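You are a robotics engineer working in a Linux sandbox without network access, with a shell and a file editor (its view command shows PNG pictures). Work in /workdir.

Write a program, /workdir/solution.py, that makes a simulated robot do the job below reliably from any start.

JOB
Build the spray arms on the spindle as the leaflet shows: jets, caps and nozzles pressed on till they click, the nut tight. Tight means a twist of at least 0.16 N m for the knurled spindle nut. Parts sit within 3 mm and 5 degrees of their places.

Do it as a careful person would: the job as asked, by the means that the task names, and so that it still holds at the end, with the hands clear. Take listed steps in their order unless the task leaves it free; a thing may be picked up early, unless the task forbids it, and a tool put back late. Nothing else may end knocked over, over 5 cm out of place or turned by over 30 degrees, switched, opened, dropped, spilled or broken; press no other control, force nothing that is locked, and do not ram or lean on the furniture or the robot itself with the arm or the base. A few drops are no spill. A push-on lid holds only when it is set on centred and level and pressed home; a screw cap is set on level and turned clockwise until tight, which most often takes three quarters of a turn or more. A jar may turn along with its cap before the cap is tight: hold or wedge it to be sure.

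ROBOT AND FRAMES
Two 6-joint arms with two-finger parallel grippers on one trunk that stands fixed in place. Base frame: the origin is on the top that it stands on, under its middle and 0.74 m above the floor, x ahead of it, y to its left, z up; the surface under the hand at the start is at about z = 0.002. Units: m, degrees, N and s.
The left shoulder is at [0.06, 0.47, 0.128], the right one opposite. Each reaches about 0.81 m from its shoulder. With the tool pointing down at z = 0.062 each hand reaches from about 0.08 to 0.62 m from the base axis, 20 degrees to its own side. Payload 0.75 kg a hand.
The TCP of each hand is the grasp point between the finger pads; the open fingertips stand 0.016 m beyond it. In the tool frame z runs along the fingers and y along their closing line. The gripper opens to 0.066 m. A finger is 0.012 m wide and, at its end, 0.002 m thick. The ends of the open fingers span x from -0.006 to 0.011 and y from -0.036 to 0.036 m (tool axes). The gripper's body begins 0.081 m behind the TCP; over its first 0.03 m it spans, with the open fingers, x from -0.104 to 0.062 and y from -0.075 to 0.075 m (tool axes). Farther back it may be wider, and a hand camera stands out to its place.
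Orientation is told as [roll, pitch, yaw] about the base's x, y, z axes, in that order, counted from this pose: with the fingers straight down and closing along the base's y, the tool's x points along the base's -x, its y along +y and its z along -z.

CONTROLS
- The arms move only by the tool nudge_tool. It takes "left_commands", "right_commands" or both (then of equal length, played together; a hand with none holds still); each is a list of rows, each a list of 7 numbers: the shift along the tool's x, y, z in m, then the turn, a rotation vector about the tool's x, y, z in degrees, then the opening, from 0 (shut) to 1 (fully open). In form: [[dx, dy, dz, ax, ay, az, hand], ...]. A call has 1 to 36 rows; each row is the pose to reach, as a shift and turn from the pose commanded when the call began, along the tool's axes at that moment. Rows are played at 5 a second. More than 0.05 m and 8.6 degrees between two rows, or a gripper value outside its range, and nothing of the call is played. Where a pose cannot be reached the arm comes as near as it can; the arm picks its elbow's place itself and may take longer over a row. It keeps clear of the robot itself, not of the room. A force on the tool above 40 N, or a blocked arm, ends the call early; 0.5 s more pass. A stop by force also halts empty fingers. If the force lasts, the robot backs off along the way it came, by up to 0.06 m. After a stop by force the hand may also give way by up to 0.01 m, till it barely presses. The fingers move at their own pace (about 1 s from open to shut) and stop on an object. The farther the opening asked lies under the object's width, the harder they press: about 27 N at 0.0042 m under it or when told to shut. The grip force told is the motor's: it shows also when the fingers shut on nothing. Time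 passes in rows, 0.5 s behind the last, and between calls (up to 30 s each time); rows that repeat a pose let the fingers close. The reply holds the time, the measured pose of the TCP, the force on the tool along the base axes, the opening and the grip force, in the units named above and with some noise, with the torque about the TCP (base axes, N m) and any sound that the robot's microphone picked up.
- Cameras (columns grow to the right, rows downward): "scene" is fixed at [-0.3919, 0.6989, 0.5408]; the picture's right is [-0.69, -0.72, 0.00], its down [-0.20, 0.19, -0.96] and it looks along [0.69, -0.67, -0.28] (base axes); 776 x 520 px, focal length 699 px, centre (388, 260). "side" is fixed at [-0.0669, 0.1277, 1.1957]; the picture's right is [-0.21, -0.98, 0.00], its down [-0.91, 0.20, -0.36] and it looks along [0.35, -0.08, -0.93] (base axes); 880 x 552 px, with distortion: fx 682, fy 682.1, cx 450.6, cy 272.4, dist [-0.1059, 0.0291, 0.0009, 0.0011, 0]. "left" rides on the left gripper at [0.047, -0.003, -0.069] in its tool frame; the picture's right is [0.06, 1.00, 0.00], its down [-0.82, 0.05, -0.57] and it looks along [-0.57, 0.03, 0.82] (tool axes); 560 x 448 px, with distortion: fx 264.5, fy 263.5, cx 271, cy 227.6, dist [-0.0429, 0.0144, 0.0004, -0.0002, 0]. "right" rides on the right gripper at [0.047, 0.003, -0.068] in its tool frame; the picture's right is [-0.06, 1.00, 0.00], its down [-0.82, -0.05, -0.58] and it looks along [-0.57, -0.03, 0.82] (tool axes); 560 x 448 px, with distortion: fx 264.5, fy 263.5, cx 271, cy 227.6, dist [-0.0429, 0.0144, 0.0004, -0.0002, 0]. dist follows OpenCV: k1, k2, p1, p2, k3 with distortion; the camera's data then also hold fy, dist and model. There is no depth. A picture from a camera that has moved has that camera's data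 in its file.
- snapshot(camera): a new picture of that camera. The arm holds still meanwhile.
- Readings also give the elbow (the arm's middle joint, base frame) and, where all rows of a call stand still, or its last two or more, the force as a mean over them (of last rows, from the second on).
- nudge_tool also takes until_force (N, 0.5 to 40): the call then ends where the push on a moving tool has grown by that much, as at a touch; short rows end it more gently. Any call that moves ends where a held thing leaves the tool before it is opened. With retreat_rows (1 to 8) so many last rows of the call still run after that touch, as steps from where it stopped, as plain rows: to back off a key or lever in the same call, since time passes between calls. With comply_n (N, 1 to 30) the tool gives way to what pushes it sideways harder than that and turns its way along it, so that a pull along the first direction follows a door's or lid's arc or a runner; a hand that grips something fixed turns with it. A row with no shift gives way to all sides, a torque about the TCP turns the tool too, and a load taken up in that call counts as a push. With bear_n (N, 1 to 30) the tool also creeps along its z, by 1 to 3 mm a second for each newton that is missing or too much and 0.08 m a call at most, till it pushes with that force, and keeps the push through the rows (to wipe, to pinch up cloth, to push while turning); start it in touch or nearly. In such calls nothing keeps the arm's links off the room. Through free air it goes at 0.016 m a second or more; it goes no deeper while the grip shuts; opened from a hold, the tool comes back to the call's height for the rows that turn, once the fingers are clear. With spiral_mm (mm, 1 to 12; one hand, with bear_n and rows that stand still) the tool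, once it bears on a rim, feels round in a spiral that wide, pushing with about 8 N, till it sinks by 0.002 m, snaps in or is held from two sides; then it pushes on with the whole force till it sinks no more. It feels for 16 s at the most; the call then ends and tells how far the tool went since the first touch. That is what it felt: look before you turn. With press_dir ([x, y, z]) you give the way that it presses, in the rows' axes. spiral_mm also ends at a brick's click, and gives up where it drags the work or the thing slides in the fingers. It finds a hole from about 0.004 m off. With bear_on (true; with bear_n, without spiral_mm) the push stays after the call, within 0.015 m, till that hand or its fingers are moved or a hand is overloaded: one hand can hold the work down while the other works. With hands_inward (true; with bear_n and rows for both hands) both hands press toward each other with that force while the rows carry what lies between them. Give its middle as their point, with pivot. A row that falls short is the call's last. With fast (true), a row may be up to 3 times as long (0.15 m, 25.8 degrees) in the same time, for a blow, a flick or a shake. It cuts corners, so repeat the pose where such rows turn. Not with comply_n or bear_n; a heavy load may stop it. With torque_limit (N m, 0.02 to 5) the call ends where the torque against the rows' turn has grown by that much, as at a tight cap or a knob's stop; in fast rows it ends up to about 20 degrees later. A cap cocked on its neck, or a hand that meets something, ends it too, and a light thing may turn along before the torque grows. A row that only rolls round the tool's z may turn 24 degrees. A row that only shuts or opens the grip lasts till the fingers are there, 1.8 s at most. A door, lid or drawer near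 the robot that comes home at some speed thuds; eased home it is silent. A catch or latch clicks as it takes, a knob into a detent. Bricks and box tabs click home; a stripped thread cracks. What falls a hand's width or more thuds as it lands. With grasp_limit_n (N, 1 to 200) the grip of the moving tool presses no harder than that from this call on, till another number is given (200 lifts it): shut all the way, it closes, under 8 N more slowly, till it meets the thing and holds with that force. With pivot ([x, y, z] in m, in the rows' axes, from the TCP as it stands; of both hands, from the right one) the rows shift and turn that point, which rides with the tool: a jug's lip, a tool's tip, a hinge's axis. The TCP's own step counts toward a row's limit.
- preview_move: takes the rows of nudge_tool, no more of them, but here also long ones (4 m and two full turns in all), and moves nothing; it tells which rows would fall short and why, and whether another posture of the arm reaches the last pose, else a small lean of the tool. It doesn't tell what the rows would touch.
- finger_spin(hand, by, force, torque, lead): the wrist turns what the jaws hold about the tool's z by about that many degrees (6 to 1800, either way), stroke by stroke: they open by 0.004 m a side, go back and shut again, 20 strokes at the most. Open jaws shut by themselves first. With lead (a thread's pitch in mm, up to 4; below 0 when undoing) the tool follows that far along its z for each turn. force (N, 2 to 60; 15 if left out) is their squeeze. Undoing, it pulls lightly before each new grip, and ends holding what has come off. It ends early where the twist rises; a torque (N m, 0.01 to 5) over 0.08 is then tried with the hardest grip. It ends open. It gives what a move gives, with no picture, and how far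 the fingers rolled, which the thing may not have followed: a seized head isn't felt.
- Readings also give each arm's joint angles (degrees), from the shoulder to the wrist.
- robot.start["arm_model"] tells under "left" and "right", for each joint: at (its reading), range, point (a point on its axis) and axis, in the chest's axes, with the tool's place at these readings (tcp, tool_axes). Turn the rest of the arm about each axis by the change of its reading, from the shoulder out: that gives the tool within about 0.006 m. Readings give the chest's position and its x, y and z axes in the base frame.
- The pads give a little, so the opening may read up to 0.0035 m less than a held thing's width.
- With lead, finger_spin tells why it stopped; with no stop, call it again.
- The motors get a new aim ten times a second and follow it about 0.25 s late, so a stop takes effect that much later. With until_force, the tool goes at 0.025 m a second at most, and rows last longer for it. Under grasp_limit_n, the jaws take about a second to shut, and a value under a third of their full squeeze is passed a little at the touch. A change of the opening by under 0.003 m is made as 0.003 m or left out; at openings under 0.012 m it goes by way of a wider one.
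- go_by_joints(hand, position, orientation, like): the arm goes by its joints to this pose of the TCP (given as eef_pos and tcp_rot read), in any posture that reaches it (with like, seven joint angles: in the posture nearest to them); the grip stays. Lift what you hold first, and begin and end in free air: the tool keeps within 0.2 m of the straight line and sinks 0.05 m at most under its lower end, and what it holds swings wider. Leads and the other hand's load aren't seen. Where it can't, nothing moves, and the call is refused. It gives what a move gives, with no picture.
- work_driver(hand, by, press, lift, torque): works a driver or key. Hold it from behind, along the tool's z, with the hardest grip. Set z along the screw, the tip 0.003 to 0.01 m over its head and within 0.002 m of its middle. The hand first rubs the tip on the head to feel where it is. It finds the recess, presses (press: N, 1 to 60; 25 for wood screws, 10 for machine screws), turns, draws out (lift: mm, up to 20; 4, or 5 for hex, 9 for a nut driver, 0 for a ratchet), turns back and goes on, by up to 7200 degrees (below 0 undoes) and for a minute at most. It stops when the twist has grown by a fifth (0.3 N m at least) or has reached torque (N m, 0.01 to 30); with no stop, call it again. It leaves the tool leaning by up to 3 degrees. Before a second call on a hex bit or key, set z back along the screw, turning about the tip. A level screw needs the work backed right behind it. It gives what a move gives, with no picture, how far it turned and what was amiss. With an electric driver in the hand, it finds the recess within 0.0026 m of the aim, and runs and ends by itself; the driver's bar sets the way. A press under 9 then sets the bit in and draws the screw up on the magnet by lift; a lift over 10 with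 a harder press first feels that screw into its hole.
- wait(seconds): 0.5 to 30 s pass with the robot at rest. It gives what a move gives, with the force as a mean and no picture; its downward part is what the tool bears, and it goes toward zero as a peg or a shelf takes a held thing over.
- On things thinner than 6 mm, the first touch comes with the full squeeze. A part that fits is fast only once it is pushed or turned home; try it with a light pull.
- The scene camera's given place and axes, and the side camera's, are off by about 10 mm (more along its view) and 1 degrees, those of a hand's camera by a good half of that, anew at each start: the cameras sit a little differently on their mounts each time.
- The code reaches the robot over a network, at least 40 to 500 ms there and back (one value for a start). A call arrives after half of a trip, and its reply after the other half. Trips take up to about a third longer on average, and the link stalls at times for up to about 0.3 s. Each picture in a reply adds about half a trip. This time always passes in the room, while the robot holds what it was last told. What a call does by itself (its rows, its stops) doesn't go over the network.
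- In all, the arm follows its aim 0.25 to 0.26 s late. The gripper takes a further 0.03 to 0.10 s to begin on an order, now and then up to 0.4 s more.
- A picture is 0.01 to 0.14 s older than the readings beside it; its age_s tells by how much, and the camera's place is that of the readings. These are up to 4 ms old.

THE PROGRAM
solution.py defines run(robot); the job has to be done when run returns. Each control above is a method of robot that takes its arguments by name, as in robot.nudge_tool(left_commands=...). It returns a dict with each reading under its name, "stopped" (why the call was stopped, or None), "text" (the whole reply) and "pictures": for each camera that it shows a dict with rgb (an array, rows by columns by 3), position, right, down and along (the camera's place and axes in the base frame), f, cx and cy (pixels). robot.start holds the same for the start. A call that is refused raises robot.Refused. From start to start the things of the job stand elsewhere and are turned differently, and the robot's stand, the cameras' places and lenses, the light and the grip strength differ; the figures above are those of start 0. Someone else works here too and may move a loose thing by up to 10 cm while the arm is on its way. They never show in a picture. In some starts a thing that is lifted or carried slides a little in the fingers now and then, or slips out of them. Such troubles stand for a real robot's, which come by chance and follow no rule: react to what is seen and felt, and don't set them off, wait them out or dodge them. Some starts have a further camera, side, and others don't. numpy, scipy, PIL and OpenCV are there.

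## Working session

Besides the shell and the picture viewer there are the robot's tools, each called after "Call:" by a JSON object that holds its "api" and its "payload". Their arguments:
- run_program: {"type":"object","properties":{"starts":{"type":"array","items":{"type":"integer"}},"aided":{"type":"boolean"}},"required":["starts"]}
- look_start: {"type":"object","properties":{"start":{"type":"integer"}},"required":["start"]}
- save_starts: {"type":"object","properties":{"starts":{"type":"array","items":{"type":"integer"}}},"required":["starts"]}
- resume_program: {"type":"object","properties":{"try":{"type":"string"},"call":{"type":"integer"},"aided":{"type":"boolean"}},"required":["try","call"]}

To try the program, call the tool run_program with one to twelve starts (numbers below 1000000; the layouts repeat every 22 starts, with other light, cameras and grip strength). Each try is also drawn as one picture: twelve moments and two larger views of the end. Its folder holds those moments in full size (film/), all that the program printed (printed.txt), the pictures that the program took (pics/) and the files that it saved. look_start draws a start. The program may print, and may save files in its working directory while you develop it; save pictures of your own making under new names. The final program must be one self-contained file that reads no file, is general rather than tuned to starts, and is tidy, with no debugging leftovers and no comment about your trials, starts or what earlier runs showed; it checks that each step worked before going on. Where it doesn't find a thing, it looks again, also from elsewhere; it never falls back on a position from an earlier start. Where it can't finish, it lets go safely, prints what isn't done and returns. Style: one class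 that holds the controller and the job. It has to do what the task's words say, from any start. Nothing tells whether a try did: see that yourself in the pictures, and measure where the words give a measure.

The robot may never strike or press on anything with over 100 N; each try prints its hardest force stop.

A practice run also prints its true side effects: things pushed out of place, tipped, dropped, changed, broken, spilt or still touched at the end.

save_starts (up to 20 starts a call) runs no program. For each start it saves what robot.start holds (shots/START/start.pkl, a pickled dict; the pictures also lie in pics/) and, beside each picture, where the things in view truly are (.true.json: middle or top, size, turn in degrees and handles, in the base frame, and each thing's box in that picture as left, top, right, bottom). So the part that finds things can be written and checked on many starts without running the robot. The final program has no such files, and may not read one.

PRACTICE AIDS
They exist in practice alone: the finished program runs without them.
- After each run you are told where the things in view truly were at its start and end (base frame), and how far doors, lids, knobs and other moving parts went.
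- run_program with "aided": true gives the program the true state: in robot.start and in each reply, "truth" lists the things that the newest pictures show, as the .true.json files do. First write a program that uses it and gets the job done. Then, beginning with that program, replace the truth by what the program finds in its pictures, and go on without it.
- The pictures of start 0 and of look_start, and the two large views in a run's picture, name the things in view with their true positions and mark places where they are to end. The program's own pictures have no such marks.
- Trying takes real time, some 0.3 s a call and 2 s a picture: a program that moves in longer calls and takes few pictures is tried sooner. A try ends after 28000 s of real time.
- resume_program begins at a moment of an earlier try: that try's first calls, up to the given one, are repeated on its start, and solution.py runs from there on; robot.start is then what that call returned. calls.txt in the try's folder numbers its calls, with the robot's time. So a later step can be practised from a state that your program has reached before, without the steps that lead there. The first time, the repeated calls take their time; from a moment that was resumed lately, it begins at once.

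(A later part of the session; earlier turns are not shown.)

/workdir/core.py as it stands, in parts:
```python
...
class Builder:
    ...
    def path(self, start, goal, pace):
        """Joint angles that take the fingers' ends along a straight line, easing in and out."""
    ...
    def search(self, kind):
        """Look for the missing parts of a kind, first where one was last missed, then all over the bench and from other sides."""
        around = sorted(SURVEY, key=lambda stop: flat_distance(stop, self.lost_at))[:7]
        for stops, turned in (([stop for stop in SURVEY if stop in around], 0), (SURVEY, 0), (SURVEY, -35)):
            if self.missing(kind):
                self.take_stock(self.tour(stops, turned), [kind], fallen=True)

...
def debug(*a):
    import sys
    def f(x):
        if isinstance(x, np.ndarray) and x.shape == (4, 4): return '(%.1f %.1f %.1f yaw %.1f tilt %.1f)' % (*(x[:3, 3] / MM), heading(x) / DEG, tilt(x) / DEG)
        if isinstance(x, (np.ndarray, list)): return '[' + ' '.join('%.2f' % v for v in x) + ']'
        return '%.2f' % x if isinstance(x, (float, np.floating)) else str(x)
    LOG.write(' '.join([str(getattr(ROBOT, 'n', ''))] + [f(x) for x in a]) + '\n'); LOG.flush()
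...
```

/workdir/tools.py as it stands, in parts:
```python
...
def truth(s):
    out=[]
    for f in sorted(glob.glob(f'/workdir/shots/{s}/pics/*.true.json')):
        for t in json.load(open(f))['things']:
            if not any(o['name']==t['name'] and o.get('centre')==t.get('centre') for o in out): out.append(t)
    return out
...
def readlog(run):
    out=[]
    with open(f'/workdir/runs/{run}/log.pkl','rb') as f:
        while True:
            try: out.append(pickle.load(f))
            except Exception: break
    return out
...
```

View /workdir/tmp/o.png

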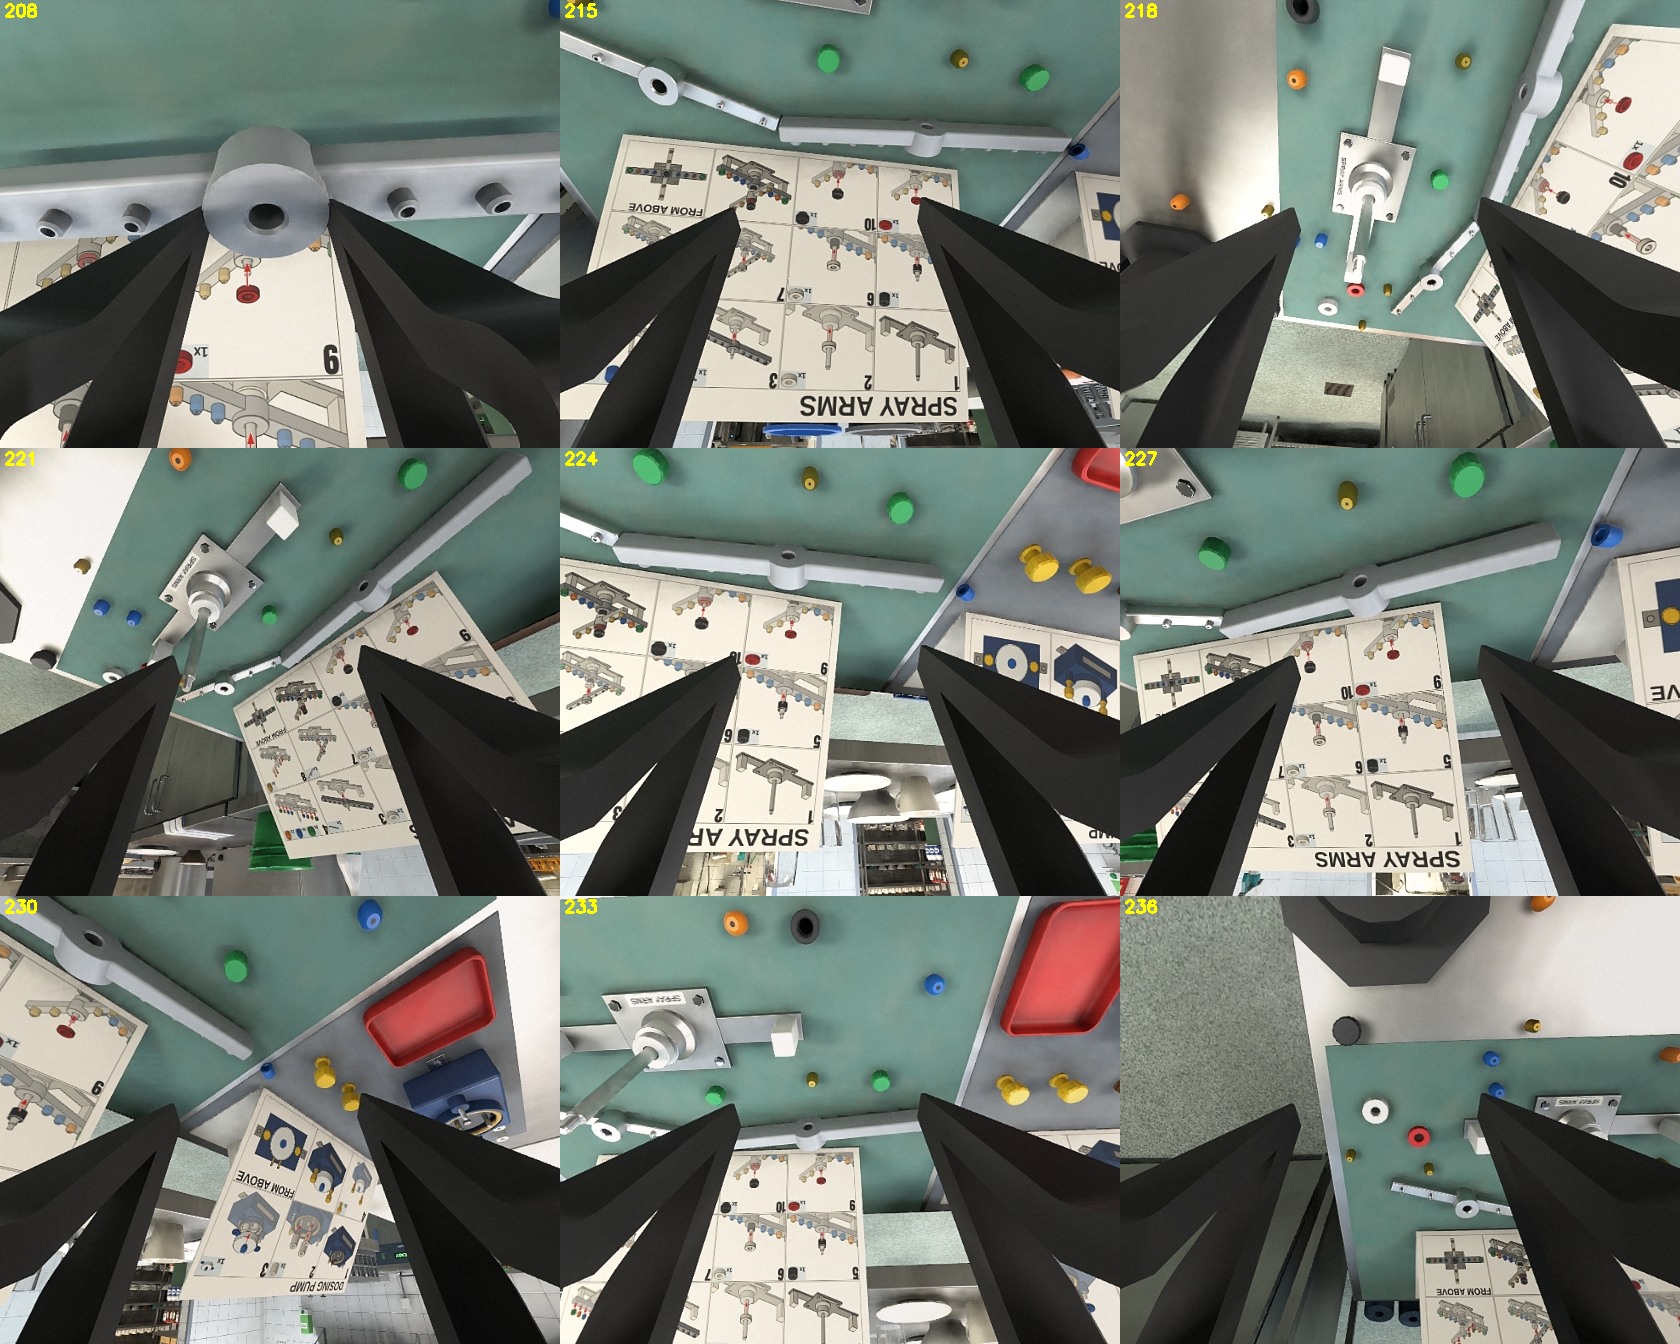

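```bash
cd /workdir; python - <<'E'
from tools import *
import os
for run in sorted(os.listdir('runs')):
    if run[:3]<'023' or not os.path.exists(f'runs/{run}/log.pkl'): continue
    L=readlog(run); ev=[]
    for n,name,kw,r in L:
        t=r.get('text','')
        for l in t.splitlines():
            if ('heard' in l and 'snap' not in l) or ('stopped' in l and 'torque' not in l and 'twist' not in l): ev.append((n,l[:90]))
    print(run,len(L),ev)
E
for s in 27 32 37 23 25 26; do echo == $s; grep -B7 -E "TROUBLE" runs/032_start$s/debug.txt | cut -c1-140; done
```

```text
023_start2 955 []
023_start7 1134 []
023_start8 566 [(509, "stopped in row 17 (right hand): the arm was blocked (arm near the robot's body); the comma")]
025_start15 1222 []
025_start2 995 []
025_start5 999 []
025_start8 1407 [(882, 'heard: thud'), (912, 'stopped in row 3 (right hand): the force on the tool passed its limit at 40 N (the reading'), (1234, 'stopped in row 3 (right hand): the force on the tool passed its limit at 43 N (the reading'), (1279, 'stopped in row 3 (right hand): the force on the tool passed its limit at 40 N (the reading')]
026_start15 1536 []
027_start15 417 []
028_start8 233 [(189, 'stopped in row 3 (right hand): the force on the tool passed its limit at 40 N (the reading'), (194, 'heard: thud'), (229, 'stopped in row 3 (right hand): the force on the tool passed its limit at 40 N (the reading')]
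029_start8 388 [(322, 'stopped in row 3 (right hand): the force on the tool passed its limit at 53 N (the reading'), (358, 'stopped in row 3 (right hand): the force on the tool passed its limit at 47 N (the reading')]
030_start8 492 [(340, 'stopped in row 3 (right hand): the force on the tool passed its limit at 40 N (the reading')]
031_start8 1152 []
032_start23 1059 []
032_start25 1164 []
032_start26 991 []
032_start27 1145 []
032_start29 932 []
032_start32 1247 [(974, 'stopped in row 3 (right hand): the force on the tool passed its limit at 40 N (the reading')]
032_start34 1002 []
032_start35 1471 [(209, 'heard: thud'), (209, 'stopped in row 7 (right hand): the held thing left the tool; the commanded pose is now the')]
032_start37 1115 []
032_start43 1090 []
== 27
387   bear 6 [332.58 -335.81 74.59] 7.10 0
388   bear 10 [332.49 -335.77 74.20] 12.10 0
389   bear 14 [332.72 -335.68 74.07] 19.20 0
390   bear 18 [332.48 -335.63 73.20] 19.10 1
393 pick drive jet (394.5 39.6 0.6 yaw 0.0 tilt 0.7) 10.00 12.00 32.80
396   seen 0.97 (394.2 40.0 1.3 yaw 0.0 tilt 0.6)
399   seen 0.98 (393.9 39.8 1.3 yaw 0.0 tilt 0.7)
405 TROUBLE the hand does not get to its place
--
952   sink [-0.37 1.54 -3.23] True 12.80
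953   wiggle -0.45
955   held 0.93 [5.01 0.07 19.47] [-11.14 -0.07 -56.20] 13.30
955   track 0.82 (331.4 -224.0 112.0 yaw 92.7 tilt 1.8)
955   on stub [0.17 0.40 -3.53] 12.15
955   MISSED
958   held 0.96 [4.92 0.06 19.42] [-10.26 -0.04 -56.37] 13.20
958 TROUBLE the rinse nozzle has shifted in the fingers
== 32
267   seen 0.91 (394.9 -35.5 0.5 yaw -30.1 tilt 1.2)
267   at grip [0.80 0.26 1.52]
270   gripped 0.92 [3.80 0.43 22.24] [-1.02 0.02 -57.29] [0.06 -0.27 0.02]
273   held 0.91 [3.77 0.46 22.65] [-1.23 0.05 -57.28] 20.40
273 press flushing cap -146.00 0.00
276   SHIFT 0.84 [0.29 0.08 -1.69] [6.09 0.07 -56.97]
276   held 0.84 [4.09 0.51 20.55] [6.09 0.07 -56.97] 20.40
276 TROUBLE the flushing cap has shifted in the fingers
--
318   on stub [0.52 0.00 -7.58] 2.46
319   bear 6 [337.35 -376.82 72.98] 9.60 0
320   bear 10 [337.32 -376.86 72.89] 11.70 0
321   bear 14 [337.45 -376.79 72.78] 17.50 0
322   bear 18 [337.22 -376.62 72.10] 21.60 1
325 pick flushing cap (350.8 33.3 -0.6 yaw -0.0 tilt 0.7) 0.00 0.00 37.80
328   seen 0.00 (342.8 42.3 -0.6 yaw -0.0 tilt 0.7)
328 TROUBLE the flushing cap is no longer where it was
== 37
685   wiggle 1.74
686   wiggle 1.30
688   held 0.91 [3.03 0.62 18.84] [6.89 -0.31 -56.88] 13.60
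688   track 0.81 (343.7 -235.2 112.5 yaw 96.4 tilt 2.3)
688   on stub [-7.75 0.85 -0.62] 5.79
688   MISSED
691   held 0.96 [3.08 0.56 19.15] [6.30 -0.27 -56.95] 13.60
691 TROUBLE the rinse nozzle has shifted in the fingers
== 23
151   down [0.15 0.28 0.15] [1.60 -0.10 4.80]
155   on spindle 0.97 [-0.69 -0.07 -0.09] 0.89
155 pick wash arm (473.0 -75.7 0.4 yaw -1.2 tilt 0.2) -1.17 0.00 59.60
158   seen 0.77 (473.3 -75.7 0.6 yaw -1.1 tilt 0.1)
162   seen 0.85 (473.5 -75.6 0.9 yaw -1.1 tilt 0.4)
170   seen 0.86 (473.3 -75.2 0.1 yaw -1.1 tilt 0.8)
170   at grip [1.26 0.22 3.72]
171 TROUBLE the fingers missed the wash arm
--
280   seen 0.76 (284.8 20.7 0.4 yaw -0.0 tilt 1.5)
284   seen 0.68 (284.8 20.8 -0.0 yaw -0.0 tilt 1.8)
284   at grip [0.65 0.95 2.89]
287   gripped 0.69 [4.63 -0.20 24.30] [-1.72 0.02 -57.27] [-0.10 -0.90 0.11]
290   held 0.74 [4.40 -0.10 24.49] [-0.93 -0.19 -57.29] 20.60
290 press flushing cap 146.00 0.00
293   held 0.73 [4.26 0.04 24.72] [-0.27 -0.11 -57.30] 20.60
293 TROUBLE the flushing cap has shifted in the fingers
--
572   held 0.90 [3.87 0.17 19.66] [0.30 -0.20 -57.29] 15.70
572   track 0.85 (340.0 -224.2 52.5 yaw 0.8 tilt 0.4)
572   on stub [0.27 0.52 -5.50] 1.73
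573   bear 6 [339.46 -175.35 75.45] 11.20 0
574   bear 10 [339.66 -175.05 74.76] 10.80 1
577 pick spacer sleeve (244.8 -276.8 0.1 yaw 0.0 tilt 0.2) 0.00 0.00 39.70
580   seen 0.04 (236.1 -282.2 0.1 yaw 0.0 tilt 3.6)
580 TROUBLE the spacer sleeve is no longer where it was
== 25
248   sink [-0.96 0.04 -6.86] False 4.40
249   sink [-0.59 -0.16 -7.25] False 6.50
250   sink [-0.34 0.10 -8.41] False 9.80
251   sink [-0.18 0.17 -8.51] True 12.00
253 pick flushing cap (386.6 11.3 -0.5 yaw -0.0 tilt 0.5) 0.00 0.00 37.80
256   seen 0.93 (386.8 10.9 -0.4 yaw -0.0 tilt 0.6)
259   seen 0.94 (386.8 10.9 -0.2 yaw -0.0 tilt 0.5)
265 TROUBLE the hand does not get to its place
--
537   track 0.81 (339.7 -227.5 52.3 yaw -0.5 tilt 0.3)
537   on stub [0.23 -0.32 -6.08] 0.69
538   bear 6 [340.07 -275.74 75.83] 10.70 0
539   bear 10 [340.07 -275.74 75.73] 15.20 0
540   bear 14 [340.05 -276.17 74.94] 17.50 1
544 pick wash jet (167.9 -65.0 -1.1 yaw -0.0 tilt 0.2) 0.00 0.00 32.80
547   seen 0.00 (170.9 -71.0 -1.1 yaw -0.0 tilt 0.2)
547 TROUBLE the wash jet is no longer where it was
--
757   wiggle 1.20
758   wiggle 1.10
760   held 0.95 [5.36 0.38 19.55] [-8.20 -0.17 -56.71] 13.00
760   track 0.77 (339.3 -228.2 112.4 yaw 85.9 tilt 2.6)
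760   on stub [8.60 0.57 -0.57] 8.01
760   MISSED
763   held 0.98 [5.33 0.38 19.48] [-8.04 -0.17 -56.73] 13.00
763 TROUBLE the rinse nozzle has shifted in the fingers
== 26
305   on stub [1.07 0.18 -9.04] 2.83
306   bear 6 [341.92 -376.64 75.39] 12.40 0
307   bear 10 [342.02 -376.64 75.29] 13.90 0
308   bear 14 [341.79 -376.54 74.50] 16.50 1
311 pick flushing cap (411.8 -7.7 -0.1 yaw 0.0 tilt 0.9) 0.00 0.00 37.80
314   seen 0.89 (411.6 -7.6 0.7 yaw -0.0 tilt 0.4)
321   seen 0.83 (411.3 -7.6 0.9 yaw -0.0 tilt 0.3)
327 TROUBLE the hand does not get to its place
```

```bash
cd /workdir; cat tmp/tr.py; for a in "032_start27 396 412" "032_start25 256 270" "032_start26 311 330" "032_start23 158 171"; do echo == $a; python tmp/tr.py $a; done
```

```text
import sys; sys.path.insert(0,'/workdir')
import devstate, numpy as np, tools
run,a,b=sys.argv[1],int(sys.argv[2]),int(sys.argv[3])
T=devstate.stream(f'/workdir/runs/{run}/trace.pkl'); L=tools.readlog(run)
for t in T:
    if a<=t['n']<=b:
        r=L[t['n']][3]; tr=[x for x in r.get('truth',[]) if x['name']=='rinse arm']
        print(t['n'],t['fn'],np.round(t['tips']*1000,1),np.round(np.degrees(t['aim']-t['joints']),2),t['force'],r['clock'],[(x['yaw'],x['tilt']) for x in tr])
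== 032_start27 396 412
396 move [395.6  39.7  28.9] [-0.05 -2.19 -0.51 -0.11 -0.03  0.26] [10.9, 19.0, -1.3] 509.1 []
399 move [394.8  39.2   0.8] [-0.03 -0.15 -0.84  0.07  0.28  0.09] [0.1, 0.0, 3.4] 511.8 []
400 move [395.8  41.1  10.3] [ 0.06 -2.16 -0.76  0.02  0.16 -0.24] [14.9, 22.9, -2.3] 512.6 []
401 move [393.5  39.8   1.8] [ 0.02 -0.21 -0.53 -0.07 -0.05  0.27] [0.9, 1.2, 3.3] 513.5 []
403 move [395.8  40.7  10.4] [-0.01 -2.42 -0.2  -0.14 -0.35  0.15] [10.7, 19.2, -2.3] 515.5 []
404 move [394.2  40.6   1.6] [-0.04 -0.26 -0.53 -0.03  0.25  0.1 ] [-0.4, 1.3, 3.8] 516.3 []
406 set_fingers [ 3.938e+02  4.060e+01 -2.000e-01] [-0.02 -1.41 -0.67 -0.15  0.12  0.06] [11.1, 19.3, 0.5] 518.3 []
407 move [393.6  42.2  34.1] [ 0.03 -2.64  0.12 -0.03 -0.38  0.19] [8.8, 15.9, -1.6] 519.9 []
408 move [395.3  40.6  50.9] [-0.16 -2.52  0.04  0.31 -0.32 -0.3 ] [13.4, 23.7, 1.0] 521.7 []
411 move [395.6  38.7  24.4] [ 0.02 -0.33 -0.33 -0.3  -0.12  0.48] [-0.2, -0.2, 3.8] 524.5 []
412 move [396.2  39.2  30.1] [ 0.24 -2.32 -0.77 -0.19 -0.01  0.09] [5.1, 6.7, -4.5] 525.3 []
== 032_start25 256 270
256 move [387.7  11.6  26.3] [ 0.18 -3.01  1.07  0.04 -0.81  0.18] [16.3, 24.6, -1.4] 353.4 []
259 move [ 3.88e+02  1.05e+01 -1.00e-01] [ 0.14 -0.66  0.09 -0.11 -0.05  0.16] [-10.5, -13.3, 1.7] 356.4 []
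260 move [388.1  10.5   3. ] [ 0.13 -2.69  0.13  0.4   0.27  0.06] [16.0, 22.6, -2.3] 357.2 []
261 move [386.2   9.7   6.9] [ 0.12 -2.58  0.63  0.11 -0.81  0.2 ] [-3.0, -3.8, -4.4] 358.1 []
263 move [387.2  10.    0.7] [ 0.1  -0.26 -0.38 -0.19  0.07  0.05] [-1.4, -1.6, 2.6] 360.0 []
264 move [388.7  13.2  11.8] [ 0.05 -2.92  1.29  0.34 -1.2  -0.07] [2.1, 3.2, -3.2] 360.9 []
266 set_fingers [388.5  11.9   9.8] [ 0.01 -1.16 -1.33  0.09  0.49  0.13] [-6.3, -9.4, -4.4] 362.9 []
267 move [388.2  12.1  36.9] [ 0.02 -0.88 -0.12 -0.04 -0.17 -0.07] [-11.0, -15.4, -1.7] 364.4 []
268 move [386.3  11.1  44.5] [-0.03 -1.01  0.01  0.   -0.28  0.47] [4.5, 6.0, 2.4] 366.4 []
== 032_start26 311 330
311 move [409.3  -7.7  43. ] [-0.17  0.34 -2.72  0.08  0.72 -0.16] [-14.7, -18.4, -1.1] 396.2 []
314 move [411.5  -6.6  30.5] [-0.21 -2.25  0.1  -0.12 -0.32 -0.29] [17.8, 24.4, 0.5] 398.9 []
315 move [410.6  -8.8  21.7] [-0.12  0.06 -0.91  0.22  0.25 -0.21] [2.1, 2.1, 4.9] 399.7 []
316 move [410.1  -8.7  21.9] [-0.15 -0.32 -1.22  0.17  0.07 -0.09] [-16.2, -18.9, -1.5] 400.6 []
318 move [411.1  -8.   24.9] [ 0.   -2.95  0.39 -0.16 -0.62  0.28] [4.1, 5.6, -4.9] 402.3 []
321 move [411.5  -6.2   5.5] [-0.1  -0.77  0.65  0.09 -0.58  0.  ] [-3.1, -3.5, 2.7] 404.9 []
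322 move [412.9  -7.4   6.2] [-0.03 -2.65  0.45 -0.21 -0.45 -0.21] [11.7, 15.6, -3.0] 405.9 []
323 move [412.3  -6.7   6.5] [ 0.28 -1.86  0.47 -0.03 -0.41  0.23] [9.4, 11.8, -0.9] 406.9 []
325 move [411.6  -8.6   5.2] [ 0.21 -1.15  0.27 -0.14 -0.12  0.04] [2.5, 1.7, 0.5] 408.6 []
326 move [ 4.101e+02 -9.400e+00 -1.000e-01] [ 0.19 -0.65  0.06  0.23 -0.6  -0.3 ] [-7.6, -9.4, 3.0] 409.5 []
328 set_fingers [410.6  -9.    3. ] [ 0.02 -1.38  0.27  0.03 -0.69 -0.04] [3.0, 4.2, 1.0] 411.4 []
329 move [411.1  -8.2  29.2] [ 0.04 -0.41 -0.93  0.03  0.49 -0.12] [-15.1, -19.9, -2.0] 412.9 []
330 move [411.1  -6.7  50.3] [-0.16 -2.4  -0.15  0.12 -0.04  0.23] [2.6, 2.8, -4.6] 414.8 []
== 032_start23 158 171
158 move [473.9 -75.7  46.2] [ 0.1  -2.24  0.2  -0.04 -0.48 -0.35] [18.9, 16.9, 1.6] 267.7 []
159 move [473.2 -76.2  40.6] [ 0.06 -0.14 -0.49  0.26  0.07  0.03] [0.9, 1.6, 3.9] 268.9 []
162 move [472.8 -75.9  17.3] [-0.11 -0.32 -0.41  0.35  0.08 -0.13] [4.1, 3.6, 4.4] 272.6 []
163 move [472.8 -75.2  21.6] [-0.13 -2.72 -0.16  0.12 -0.46  0.16] [1.1, 2.2, -5.3] 273.7 []
164 move [473.5 -75.1  22.2] [-0.12 -2.26 -0.18 -0.19 -0.07  0.14] [20.2, 18.9, 0.3] 274.9 []
166 move [473.  -75.7  18.5] [-0.05 -0.37 -0.82  0.05  0.17 -0.22] [-12.7, -11.3, -0.1] 277.2 []
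167 move [474.2 -75.5  22.6] [ 0.03 -2.7   0.02 -0.08 -0.48 -0.05] [8.2, 6.8, -4.0] 278.4 []
170 set_fingers [476.1 -75.4  27. ] [ 0.1  -2.12 -0.23  0.07 -0.1   0.  ] [8.9, 7.3, -4.0] 282.9 []
```

```bash
cd /workdir; cat > tmp/slides.py <<'E'
import sys,re,glob,numpy as np
for f in sorted(glob.glob('/workdir/runs/%s*/debug.txt'%sys.argv[1])):
    out=[]; g=None; name=''; n=0
    for l in open(f):
        w=l.split()
        if len(w)<2: continue
        if w[1]=='pick': name=' '.join(w[2:4]); g=None
        v=[np.array(x.split(),float) for x in re.findall(r'\[([-\d\. ]+)\]',l)]
        if w[1]=='gripped': g=v[:2]; n+=1
        if w[1] in('miss','down'): g=None
        if w[1]=='held' and g is not None:
            d=v[0]-g[0]; a=v[1][0]-g[1][0]
            if np.abs(d).max()>.7 or abs(a)>1.8: out.append('%s %s d%s a%.1f'%(w[0],name,np.round(d,1),a)); g=v[:2]
    print(f.split('/')[-2],n,'carries;',out)
E
python tmp/slides.py 031; python tmp/slides.py 032; for s in 23 25 26 27 29 32 34 37 43; do f=runs/032_start$s/debug.txt; echo $s miss $(grep -c MISSED $f) top $(grep -c " top " $f) setdown $(grep -c "set down" $f) align $(grep align $f | awk '{print $5}' | tr '\n' ' ') twist $(grep twist $f | tail -2 | awk '{print $5}' | tr '\n' ' ') nut $(grep "  nut" $f | tail -1 | cut -c1-60); done
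```

```text
031_start8 25 carries; []
032_start23 24 carries; ['317 flushing cap d[-0.1 -0.1  0.8] a-0.4', '680 rinse arm d[ 0.7 -0.4 -0.2] a-1.3']
032_start25 28 carries; ['173 bearing ring d[-0.1  0.   1.7] a0.3', '962 rinse nozzle d[-0. -0.  1.] a-0.0', '1079 spindle nut d[ 0.1 -0.1  1.1] a0.0']
032_start26 24 carries; ['667 rinse arm d[0.8 0.  2. ] a-1.1']
032_start27 29 carries; ['209 rinse nozzle d[-0.4  0.  -1.1] a3.0', '985 rinse nozzle d[-0.3 -0.1  1.4] a2.3']
032_start29 24 carries; []
032_start32 28 carries; ['276 flushing cap d[ 0.3  0.1 -1.7] a7.1', '796 rinse arm d[ 0.9  0.  -0. ] a-2.6']
032_start34 25 carries; ['669 rinse arm d[ 0.1 -0.2  5.7] a0.5']
032_start35 4 carries; []
032_start37 25 carries; ['281 flushing cap d[ 1.9 -0.   0.7] a-2.6']
032_start43 26 carries; ['172 bearing ring d[-0.  -0.   3.1] a0.0', '742 rinse arm d[ 0.3 -0.   4.5] a-0.2']
23 miss 0 top 0 setdown 5 align 0.35 -0.03 twist 0.37 0.38 nut 1043 nut 0.63 (339.6 -223.7 155.7 yaw 0.9 tilt 0.0)
25 miss 3 top 0 setdown 9 align -0.04 0.16 twist 0.51 0.73 nut 1145 nut 0.79 (340.2 -228.6 155.7 yaw 0.3 tilt 0.0)
26 miss 1 top 0 setdown 5 align 0.62 -10.58 0.32 twist 0.38 0.44 nut 957 nut 0.64 (341.5 -230.9 155.5 yaw -0.1 tilt 0.0)
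27 miss 1 top 4 setdown 10 align -0.36 0.08 twist 0.38 0.72 nut 1128 nut 0.80 (330.7 -224.2 155.2 yaw 0.7 tilt 0.0)
29 miss 0 top 0 setdown 5 align 0.52 0.77 twist 0.61 0.77 nut 913 nut 0.59 (342.4 -231.5 155.2 yaw -0.1 tilt 0.0)
32 miss 2 top 2 setdown 9 align -9.81 0.30 2.54 0.55 2.04 0.23 twist 0.82 0.82 nut 1203 nut 0.85 (337.8 -231.1 155.5 yaw 0.0 tilt 0.0)
34 miss 2 top 0 setdown 6 align 2.21 -0.10 -0.25 twist 0.76 0.81 nut 972 nut 0.57 (345.4 -232.7 155.5 yaw -0.4 tilt 0.0)
37 miss 1 top 1 setdown 6 align 6.85 0.17 -0.56 1.28 twist 0.70 0.85 nut 1095 nut 0.85 (344.0 -236.1 155.0 yaw -0.8 tilt 0.0)
43 miss 1 top 0 setdown 7 align 0.04 2.04 0.12 twist 0.41 0.50 nut 1058 nut 0.69 (345.4 -233.2 155.8 yaw -0.4 tilt 0.0)
```

```bash
cd /workdir; cat tmp/p16.py; python - <<'E'
from tools import *
import numpy as np
for s in range(22):
    T=truth(s); far=[]
    for t in T:
        c=t.get('centre')
        if c is None: continue
        d=np.hypot(c[0]-.06,c[1]+.47)
        if (d>.66 or c[0]>.52 or d<.17) and c[1]<.2: far.append('%s(%.3f %.3f d%.2f)'%(t['name'],c[0],c[1],d))
    print(s,len(T),far)
E
```

```text
import sys,pickle; sys.path.insert(0,'/workdir')
from off import *
b=pickle.load(open('tmp/b16.pkl','rb'))
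for p in b.loose: p.kind=next(k for k in KINDS if k.name==p.kind.name)
p=[p for p in b.loose if p.place[0,3]>.6][0]
b.loose=[q for q in b.loose if q.kind is not WASH_ARM]
for name,pts in (('all',b.obstacles(p)),('leaf',cloud(b.fixed[1:])),):
  print(name)
  for yaw in range(0,50,10):
    row=[]
    for lean in (35,40,45,50,55):
        t=b.grip_pose(p,yaw*DEG,lean*DEG); way=[lifted(t,h*MM) for h in (0,15,30,45)]
        row.append('%d%d '%(b.reaches(way[0]),b.reaches(way[-1]))+' '.join('%3.0f'%(hand_gap(pts,s,26*MM)/MM) for s in way))
    print(yaw,' | '.join(row))
print([t for t in truth(16) if 'leaf' in t['name'] or 'jet' in t['name']][:3])
b2,V=views('022_start16',lambda b:None); V=list(V.values())[1:]
for k in ('base','offsets','flex','mount'): setattr(b2,k,getattr(b,k))
V=[b2.placed(v) for v in V]
I=[]
for v in nearest_views(V,p.place[:3,3],4):
    im=cv2.resize(v.rgb[:,:,::-1],None,fx=1.5,fy=1.5)
    uv,ok=project(v,cloud(b.fixed[1:])); 
    for u in uv[ok]: cv2.circle(im,tuple((u*1.5).astype(int)),1,(255,0,255),-1)
    I.append(im)
sheet(I,2,'tmp/a.png')
0 16 []
1 16 []
2 16 []
3 16 []
4 16 []
5 16 []
6 16 ['rinse nozzle(0.215 -0.499 d0.16)']
7 16 []
8 16 ['bearing ring(0.124 -0.340 d0.14)']
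9 16 []
10 16 ['wash jet(0.417 0.123 d0.69)']
11 16 []
12 16 ['wash jet(0.385 0.132 d0.68)', 'flushing cap(0.424 0.091 d0.67)']
13 16 ['drive jet(0.092 -0.316 d0.16)']
14 16 []
15 16 ['thrust washer(0.551 -0.506 d0.49)']
16 16 ['drive jet(0.598 0.009 d0.72)']
17 16 ['bearing ring(0.167 -0.367 d0.15)']
18 16 ['bearing ring(0.218 -0.474 d0.16)']
19 16 []
20 16 []
21 16 ['spacer sleeve(0.153 -0.375 d0.13)', 'bearing ring(0.203 -0.455 d0.14)', 'rinse nozzle(0.563 -0.536 d0.51)']
```

```bash
cd /workdir; cat > tmp/att.py <<'E'
import sys,re,glob,numpy as np
pat=sys.argv[2] if len(sys.argv)>2 else 'rinse'
for f in sorted(glob.glob('/workdir/runs/%s*/debug.txt'%sys.argv[1])):
    cur=None; line=''
    for l in open(f):
        w=l.split()
        if len(w)<2: continue
        if w[1] in('pick','top','TROUBLE') and line: print(line); line=''
        if w[1]=='press': cur=(w[4],w[5]) if pat in l else None
        if w[1] in('pick','top'): cur=None
        if not cur: continue
        v=re.findall(r'\[([-\d\. ]+)\]',l)
        if w[1]=='track': yaw=float(re.search(r'yaw ([-\d.]+)',l)[1])
        if w[1]=='stub':
            if line: print(line)
            line='%s %s y%s q%s sh%s'%(f.split('/')[-2][4:],w[0],cur[0][:-3],cur[1][:-3],w[2]); first=True; y0=yaw
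        if w[1]=='miss': line+=' m[%s]'%v[0]
        if w[1]=='sink':
            if first or w[-2]=='True': line+=' s[%s]'%v[0]
            first=False
        if w[1]=='wiggle': line+=' w'+w[2]
        if w[1]=='on': line+=' ON[%s] %s turn %.1f'%(v[0],w[-1],yaw-y0)
        if w[1]=='MISSED': line+=' MISSED'
        if w[1]=='bear' and w[-1]=='1': line+=' click@'+w[2]
E
python tmp/att.py 032
```

```text
start23 716 y-100 q0 sh0.66 m[-0.03 0.13] s[0.34 0.07 -3.39] s[0.47 0.26 -5.27] w0.33 w0.22 ON[0.13 0.07 -3.73] 1.53 turn 0.7 click@14
start23 752 y100 q0 sh0.47 m[-0.28 0.15] s[-0.76 1.05 -4.15] s[-0.36 1.72 -5.71] ON[-0.14 0.03 -2.57] 5.74 turn -1.9 click@26
start23 787 y-55 q0 sh0.66 m[0.04 -0.08] s[-0.07 0.61 -2.52] s[-0.25 1.08 -3.80] w0.05 w-0.06 ON[-0.11 0.40 -2.24] 0.59 turn 1.6 click@18
start23 823 y55 q0 sh0.63 m[-0.20 -0.03] s[0.05 0.21 -2.02] s[-0.02 0.45 -3.81] w0.07 w-0.04 ON[-0.04 -0.20 -2.44] 0.40 turn -2.0 click@22
start25 749 y-100 q0 sh0.71 m[0.02 -0.10] s[-0.16 1.05 -2.99] s[-0.19 1.05 -3.18] w1.20 w1.10 ON[8.60 0.57 -0.57] 8.01 turn -4.4 MISSED
start25 791 y-100 q0 sh0.86 m[-0.14 0.41] s[0.28 -0.47 -3.72] s[0.25 0.72 -4.41] w0.76 w0.88 ON[4.55 0.74 0.03] 2.50 turn -2.4 MISSED
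start25 807 y-100 q0 sh0.68 m[-0.25 -0.37] s[0.66 1.04 -3.84] s[0.54 2.01 -4.61] w0.86 w-0.03 ON[-3.73 0.34 -2.00] 5.12 turn 4.7 MISSED
start25 822 y-100 q0 sh0.74 m[-0.18 -0.18] s[0.55 -0.24 -5.21] s[0.63 1.32 -7.79] ON[0.74 0.60 -4.66] 1.18 turn 0.6 click@14
start25 864 y100 q0 sh0.80 m[0.39 0.19] s[-0.11 -0.34 -4.52] s[0.06 0.28 -5.81] ON[0.17 -0.06 -2.33] 2.08 turn -0.2 click@22
start25 903 y-55 q0 sh0.84 m[0.19 -0.12] s[0.14 0.99 -2.87] s[0.13 1.62 -4.44] ON[-0.03 0.39 -2.40] 0.40 turn 2.0 click@14
start25 965 y55 q0 sh0.70 m[-0.08 -0.22] s[0.12 0.40 -2.55] s[-0.08 0.63 -4.24] ON[0.08 0.48 -3.14] 0.58 turn -0.8 click@18
start26 698 y-100 q0 sh0.83 m[-0.15 -0.04] s[0.07 1.13 -3.27] s[0.10 1.21 -5.05] w0.03 w-0.17 ON[0.26 0.33 -2.79] 1.02 turn 1.2 click@18
start26 735 y100 q0 sh0.60 m[0.16 -0.33] s[-0.04 0.79 -3.63] s[-0.31 1.33 -5.61] w-0.12 ON[0.30 -0.23 -2.98] 1.59 turn -1.2 click@22
start26 772 y-55 q0 sh0.82 m[0.07 -0.05] s[0.23 -0.28 -2.47] s[-0.00 0.19 -3.92] w-1.16 ON[-0.13 -0.27 -3.46] 3.07 turn 1.1 click@14
start26 808 y55 q0 sh0.80 m[0.30 0.23] s[0.40 1.15 -1.14] s[0.50 1.12 -1.53] w2.32 w2.41 ON[-7.04 -1.09 0.45] 1.14 turn -9.8 MISSED
start26 822 y55 q0 sh0.89 m[0.02 0.41] s[-0.44 0.98 -3.11] s[-0.16 1.44 -3.75] w-0.33 ON[-0.15 0.33 -3.19] 0.07 turn -3.0 click@22
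start27 750 y-100 q0 sh0.90 m[-0.01 0.16] s[0.59 -0.09 -4.07] s[0.62 0.48 -5.12] w0.28 w-0.69 ON[0.25 0.33 -3.96] 1.98 turn 1.0 ON[0.26 0.51 -6.02] 1.55 turn 1.7
start27 810 y100 q0 sh0.57 m[-0.17 -0.32] s[-0.20 0.89 -3.63] s[-0.31 0.80 -5.92] ON[0.31 -0.39 -2.93] 0.95 turn -0.8 ON[1.37 -0.19 -7.06] 1.37 turn -1.0
start27 886 y-55 q0 sh0.86 m[-0.31 -0.03] s[-0.37 1.06 -1.97] s[-0.34 0.90 -3.41] w0.38 w0.07 ON[-0.19 0.49 -2.38] 1.77 turn 2.8 ON[0.12 0.03 -5.21] 3.28 turn 2.9
start27 946 y55 q0 sh0.85 m[-0.24 -0.19] s[-0.58 0.72 -1.47] s[-0.37 1.54 -3.23] w-0.45 ON[0.17 0.40 -3.53] 12.15 turn -1.0 MISSED
start27 985 y55 q0 sh0.90 m[0.06 0.23] s[0.48 -0.06 -2.58] s[0.15 0.48 -3.84] w-0.04 ON[-0.11 0.37 -2.60] 0.97 turn -1.6 ON[0.02 0.38 -4.20] 1.19 turn -1.8
start29 671 y-100 q0 sh0.56 m[-0.11 -0.01] s[-0.04 0.90 -3.84] s[-0.28 0.53 -5.33] w-0.85 ON[-0.09 0.43 -2.47] 5.61 turn 1.3 click@18
start29 706 y100 q0 sh0.63 m[0.08 -0.38] s[-0.20 0.44 -5.08] s[-0.15 0.57 -6.07] ON[0.30 -0.11 -2.79] 4.96 turn -0.4 click@22
start29 743 y-55 q0 sh0.80 m[-0.32 0.10] s[-0.11 0.77 -2.62] s[0.00 0.69 -4.41] ON[-0.21 0.47 -2.62] 0.84 turn 1.4 click@14
start29 776 y55 q0 sh0.62 m[0.28 -0.09] s[0.12 -0.23 -2.76] s[0.11 0.54 -3.86] w-0.03 ON[-0.10 0.53 -2.91] 0.88 turn -1.5 click@22
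start32 828 y-100 q0 sh0.75 m[-0.23 -0.32] s[-0.09 0.96 -4.86] s[-0.06 2.20 -6.63] ON[0.33 0.53 -3.35] 2.75 turn 1.3 click@14
start32 865 y100 q0 sh0.60 m[-0.05 -0.12] s[0.29 0.32 -3.98] MISSED
start32 879 y100 q0 sh0.00 m[0.10 -0.22] s[0.00 0.33 -3.62] s[0.11 0.71 -5.69] ON[0.24 -0.20 -2.54] 0.84 turn -0.6 click@22
start32 933 y-55 q0 sh0.62 m[-0.15 -0.09] s[-0.23 0.61 -2.65] s[-0.16 0.67 -3.13] w0.44 w0.32 ON[-0.30 0.57 -2.08] 2.38 turn 1.9 ON[-0.24 0.43 -3.96] 3.32 turn 2.0
start32 1016 y55 q0 sh0.67 m[0.17 0.07] s[0.15 -1.47 -1.03] w2.82 w2.72 ON[5.59 -0.00 -0.11] 0.31 turn 6.2 MISSED
start32 1028 y55 q0 sh0.66 m[0.13 -0.04] s[-0.64 0.71 -2.38] s[-0.40 1.05 -3.66] w-0.61 ON[-0.18 0.29 -3.13] 0.26 turn -2.4 click@18
start34 705 y-100 q0 sh0.80 m[-0.34 0.12] s[0.32 0.37 -4.46] s[0.09 0.92 -6.07] ON[-0.05 0.01 -1.65] 0.73 turn 0.7 click@18
start34 741 y100 q0 sh0.63 m[-0.05 -0.26] s[-0.20 0.57 -3.63] s[-0.13 1.34 -4.04] w1.80 w1.82 ON[-2.53 -0.66 -1.00] 1.27 turn -3.0 MISSED
start34 754 y100 q0 sh0.93 m[-0.14 0.28] s[0.01 0.18 -3.45] s[-0.02 0.88 -3.96] w1.67 w1.50 ON[7.34 -1.70 -1.77] 2.71 turn 3.4 MISSED
start34 766 y100 q0 sh0.60 m[0.27 -0.15] s[-0.61 0.51 -4.24] s[-0.57 0.94 -5.65] w-0.19 ON[0.68 -0.31 -3.40] 1.37 turn -0.7 click@26
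start34 802 y-55 q0 sh0.76 m[0.15 0.04] s[-0.05 0.99 -2.87] s[-0.02 0.85 -3.87] w-0.55 ON[-0.03 -0.30 -3.49] 1.76 turn 1.3 click@22
start34 843 y55 q0 sh0.63 m[-0.11 0.23] s[-0.02 0.48 -2.77] s[0.39 1.70 -4.29] ON[-0.07 -0.23 -3.15] 0.61 turn -2.4 click@22
start37 678 y-100 q0 sh0.77 m[0.05 0.31] s[0.05 1.07 -2.78] s[0.06 1.81 -3.20] w1.74 w1.30 ON[-7.75 0.85 -0.62] 5.79 turn 6.9 MISSED
start37 740 y-100 q0 sh0.87 m[0.28 0.07] s[0.34 -0.20 -3.62] s[0.17 -0.13 -5.30] w0.08 w-0.00 ON[0.23 0.62 -2.77] 3.20 turn 0.5 click@18
start37 780 y100 q0 sh0.83 m[0.49 -1.47] s[-0.33 1.15 -3.86] s[-0.01 2.71 -7.35] ON[0.83 -0.24 -4.61] 6.78 turn -1.1 click@26
start37 824 y-55 q0 sh0.77 m[-0.20 -0.25] s[-0.08 0.99 -1.76] s[0.13 1.43 -3.73] w-0.67 ON[-0.07 0.57 -3.34] 1.49 turn 2.2 click@18
start37 865 y55 q0 sh0.93 m[0.27 -0.22] s[-0.40 0.27 -1.48] s[-0.23 0.31 -3.16] w0.25 w0.18 ON[-0.18 0.35 -2.74] 2.85 turn -1.2 ON[-0.50 0.49 -3.73] 6.19 turn -1.1
start43 773 y-100 q0 sh0.83 m[-0.15 0.02] s[0.67 0.22 -3.90] s[0.48 0.52 -4.10] w1.28 w1.37 ON[-6.08 0.32 -0.88] 1.79 turn 4.5 MISSED
start43 790 y-100 q0 sh0.91 m[-0.33 -0.05] s[0.47 0.21 -4.21] s[0.65 0.14 -5.58] w-0.72 ON[0.12 0.56 -3.06] 1.24 turn 0.3 click@18
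start43 830 y100 q0 sh0.83 m[-0.07 -0.26] s[-0.79 0.80 -3.30] s[-0.47 0.92 -4.70] w0.25 w0.19 ON[0.09 0.36 -1.66] 5.72 turn -0.6 click@26
start43 872 y-55 q0 sh0.81 m[0.09 0.36] s[-0.08 -0.17 -1.95] s[-0.28 0.06 -3.84] w-0.70 ON[-0.19 0.33 -3.05] 1.74 turn 0.7 click@18
start43 908 y55 q0 sh0.78 m[-0.01 0.21] s[-0.05 -0.13 -2.51] s[-0.21 0.11 -3.70] w0.02 w0.14 ON[-0.06 0.23 -2.78] 0.79 turn -2.3 click@22
```

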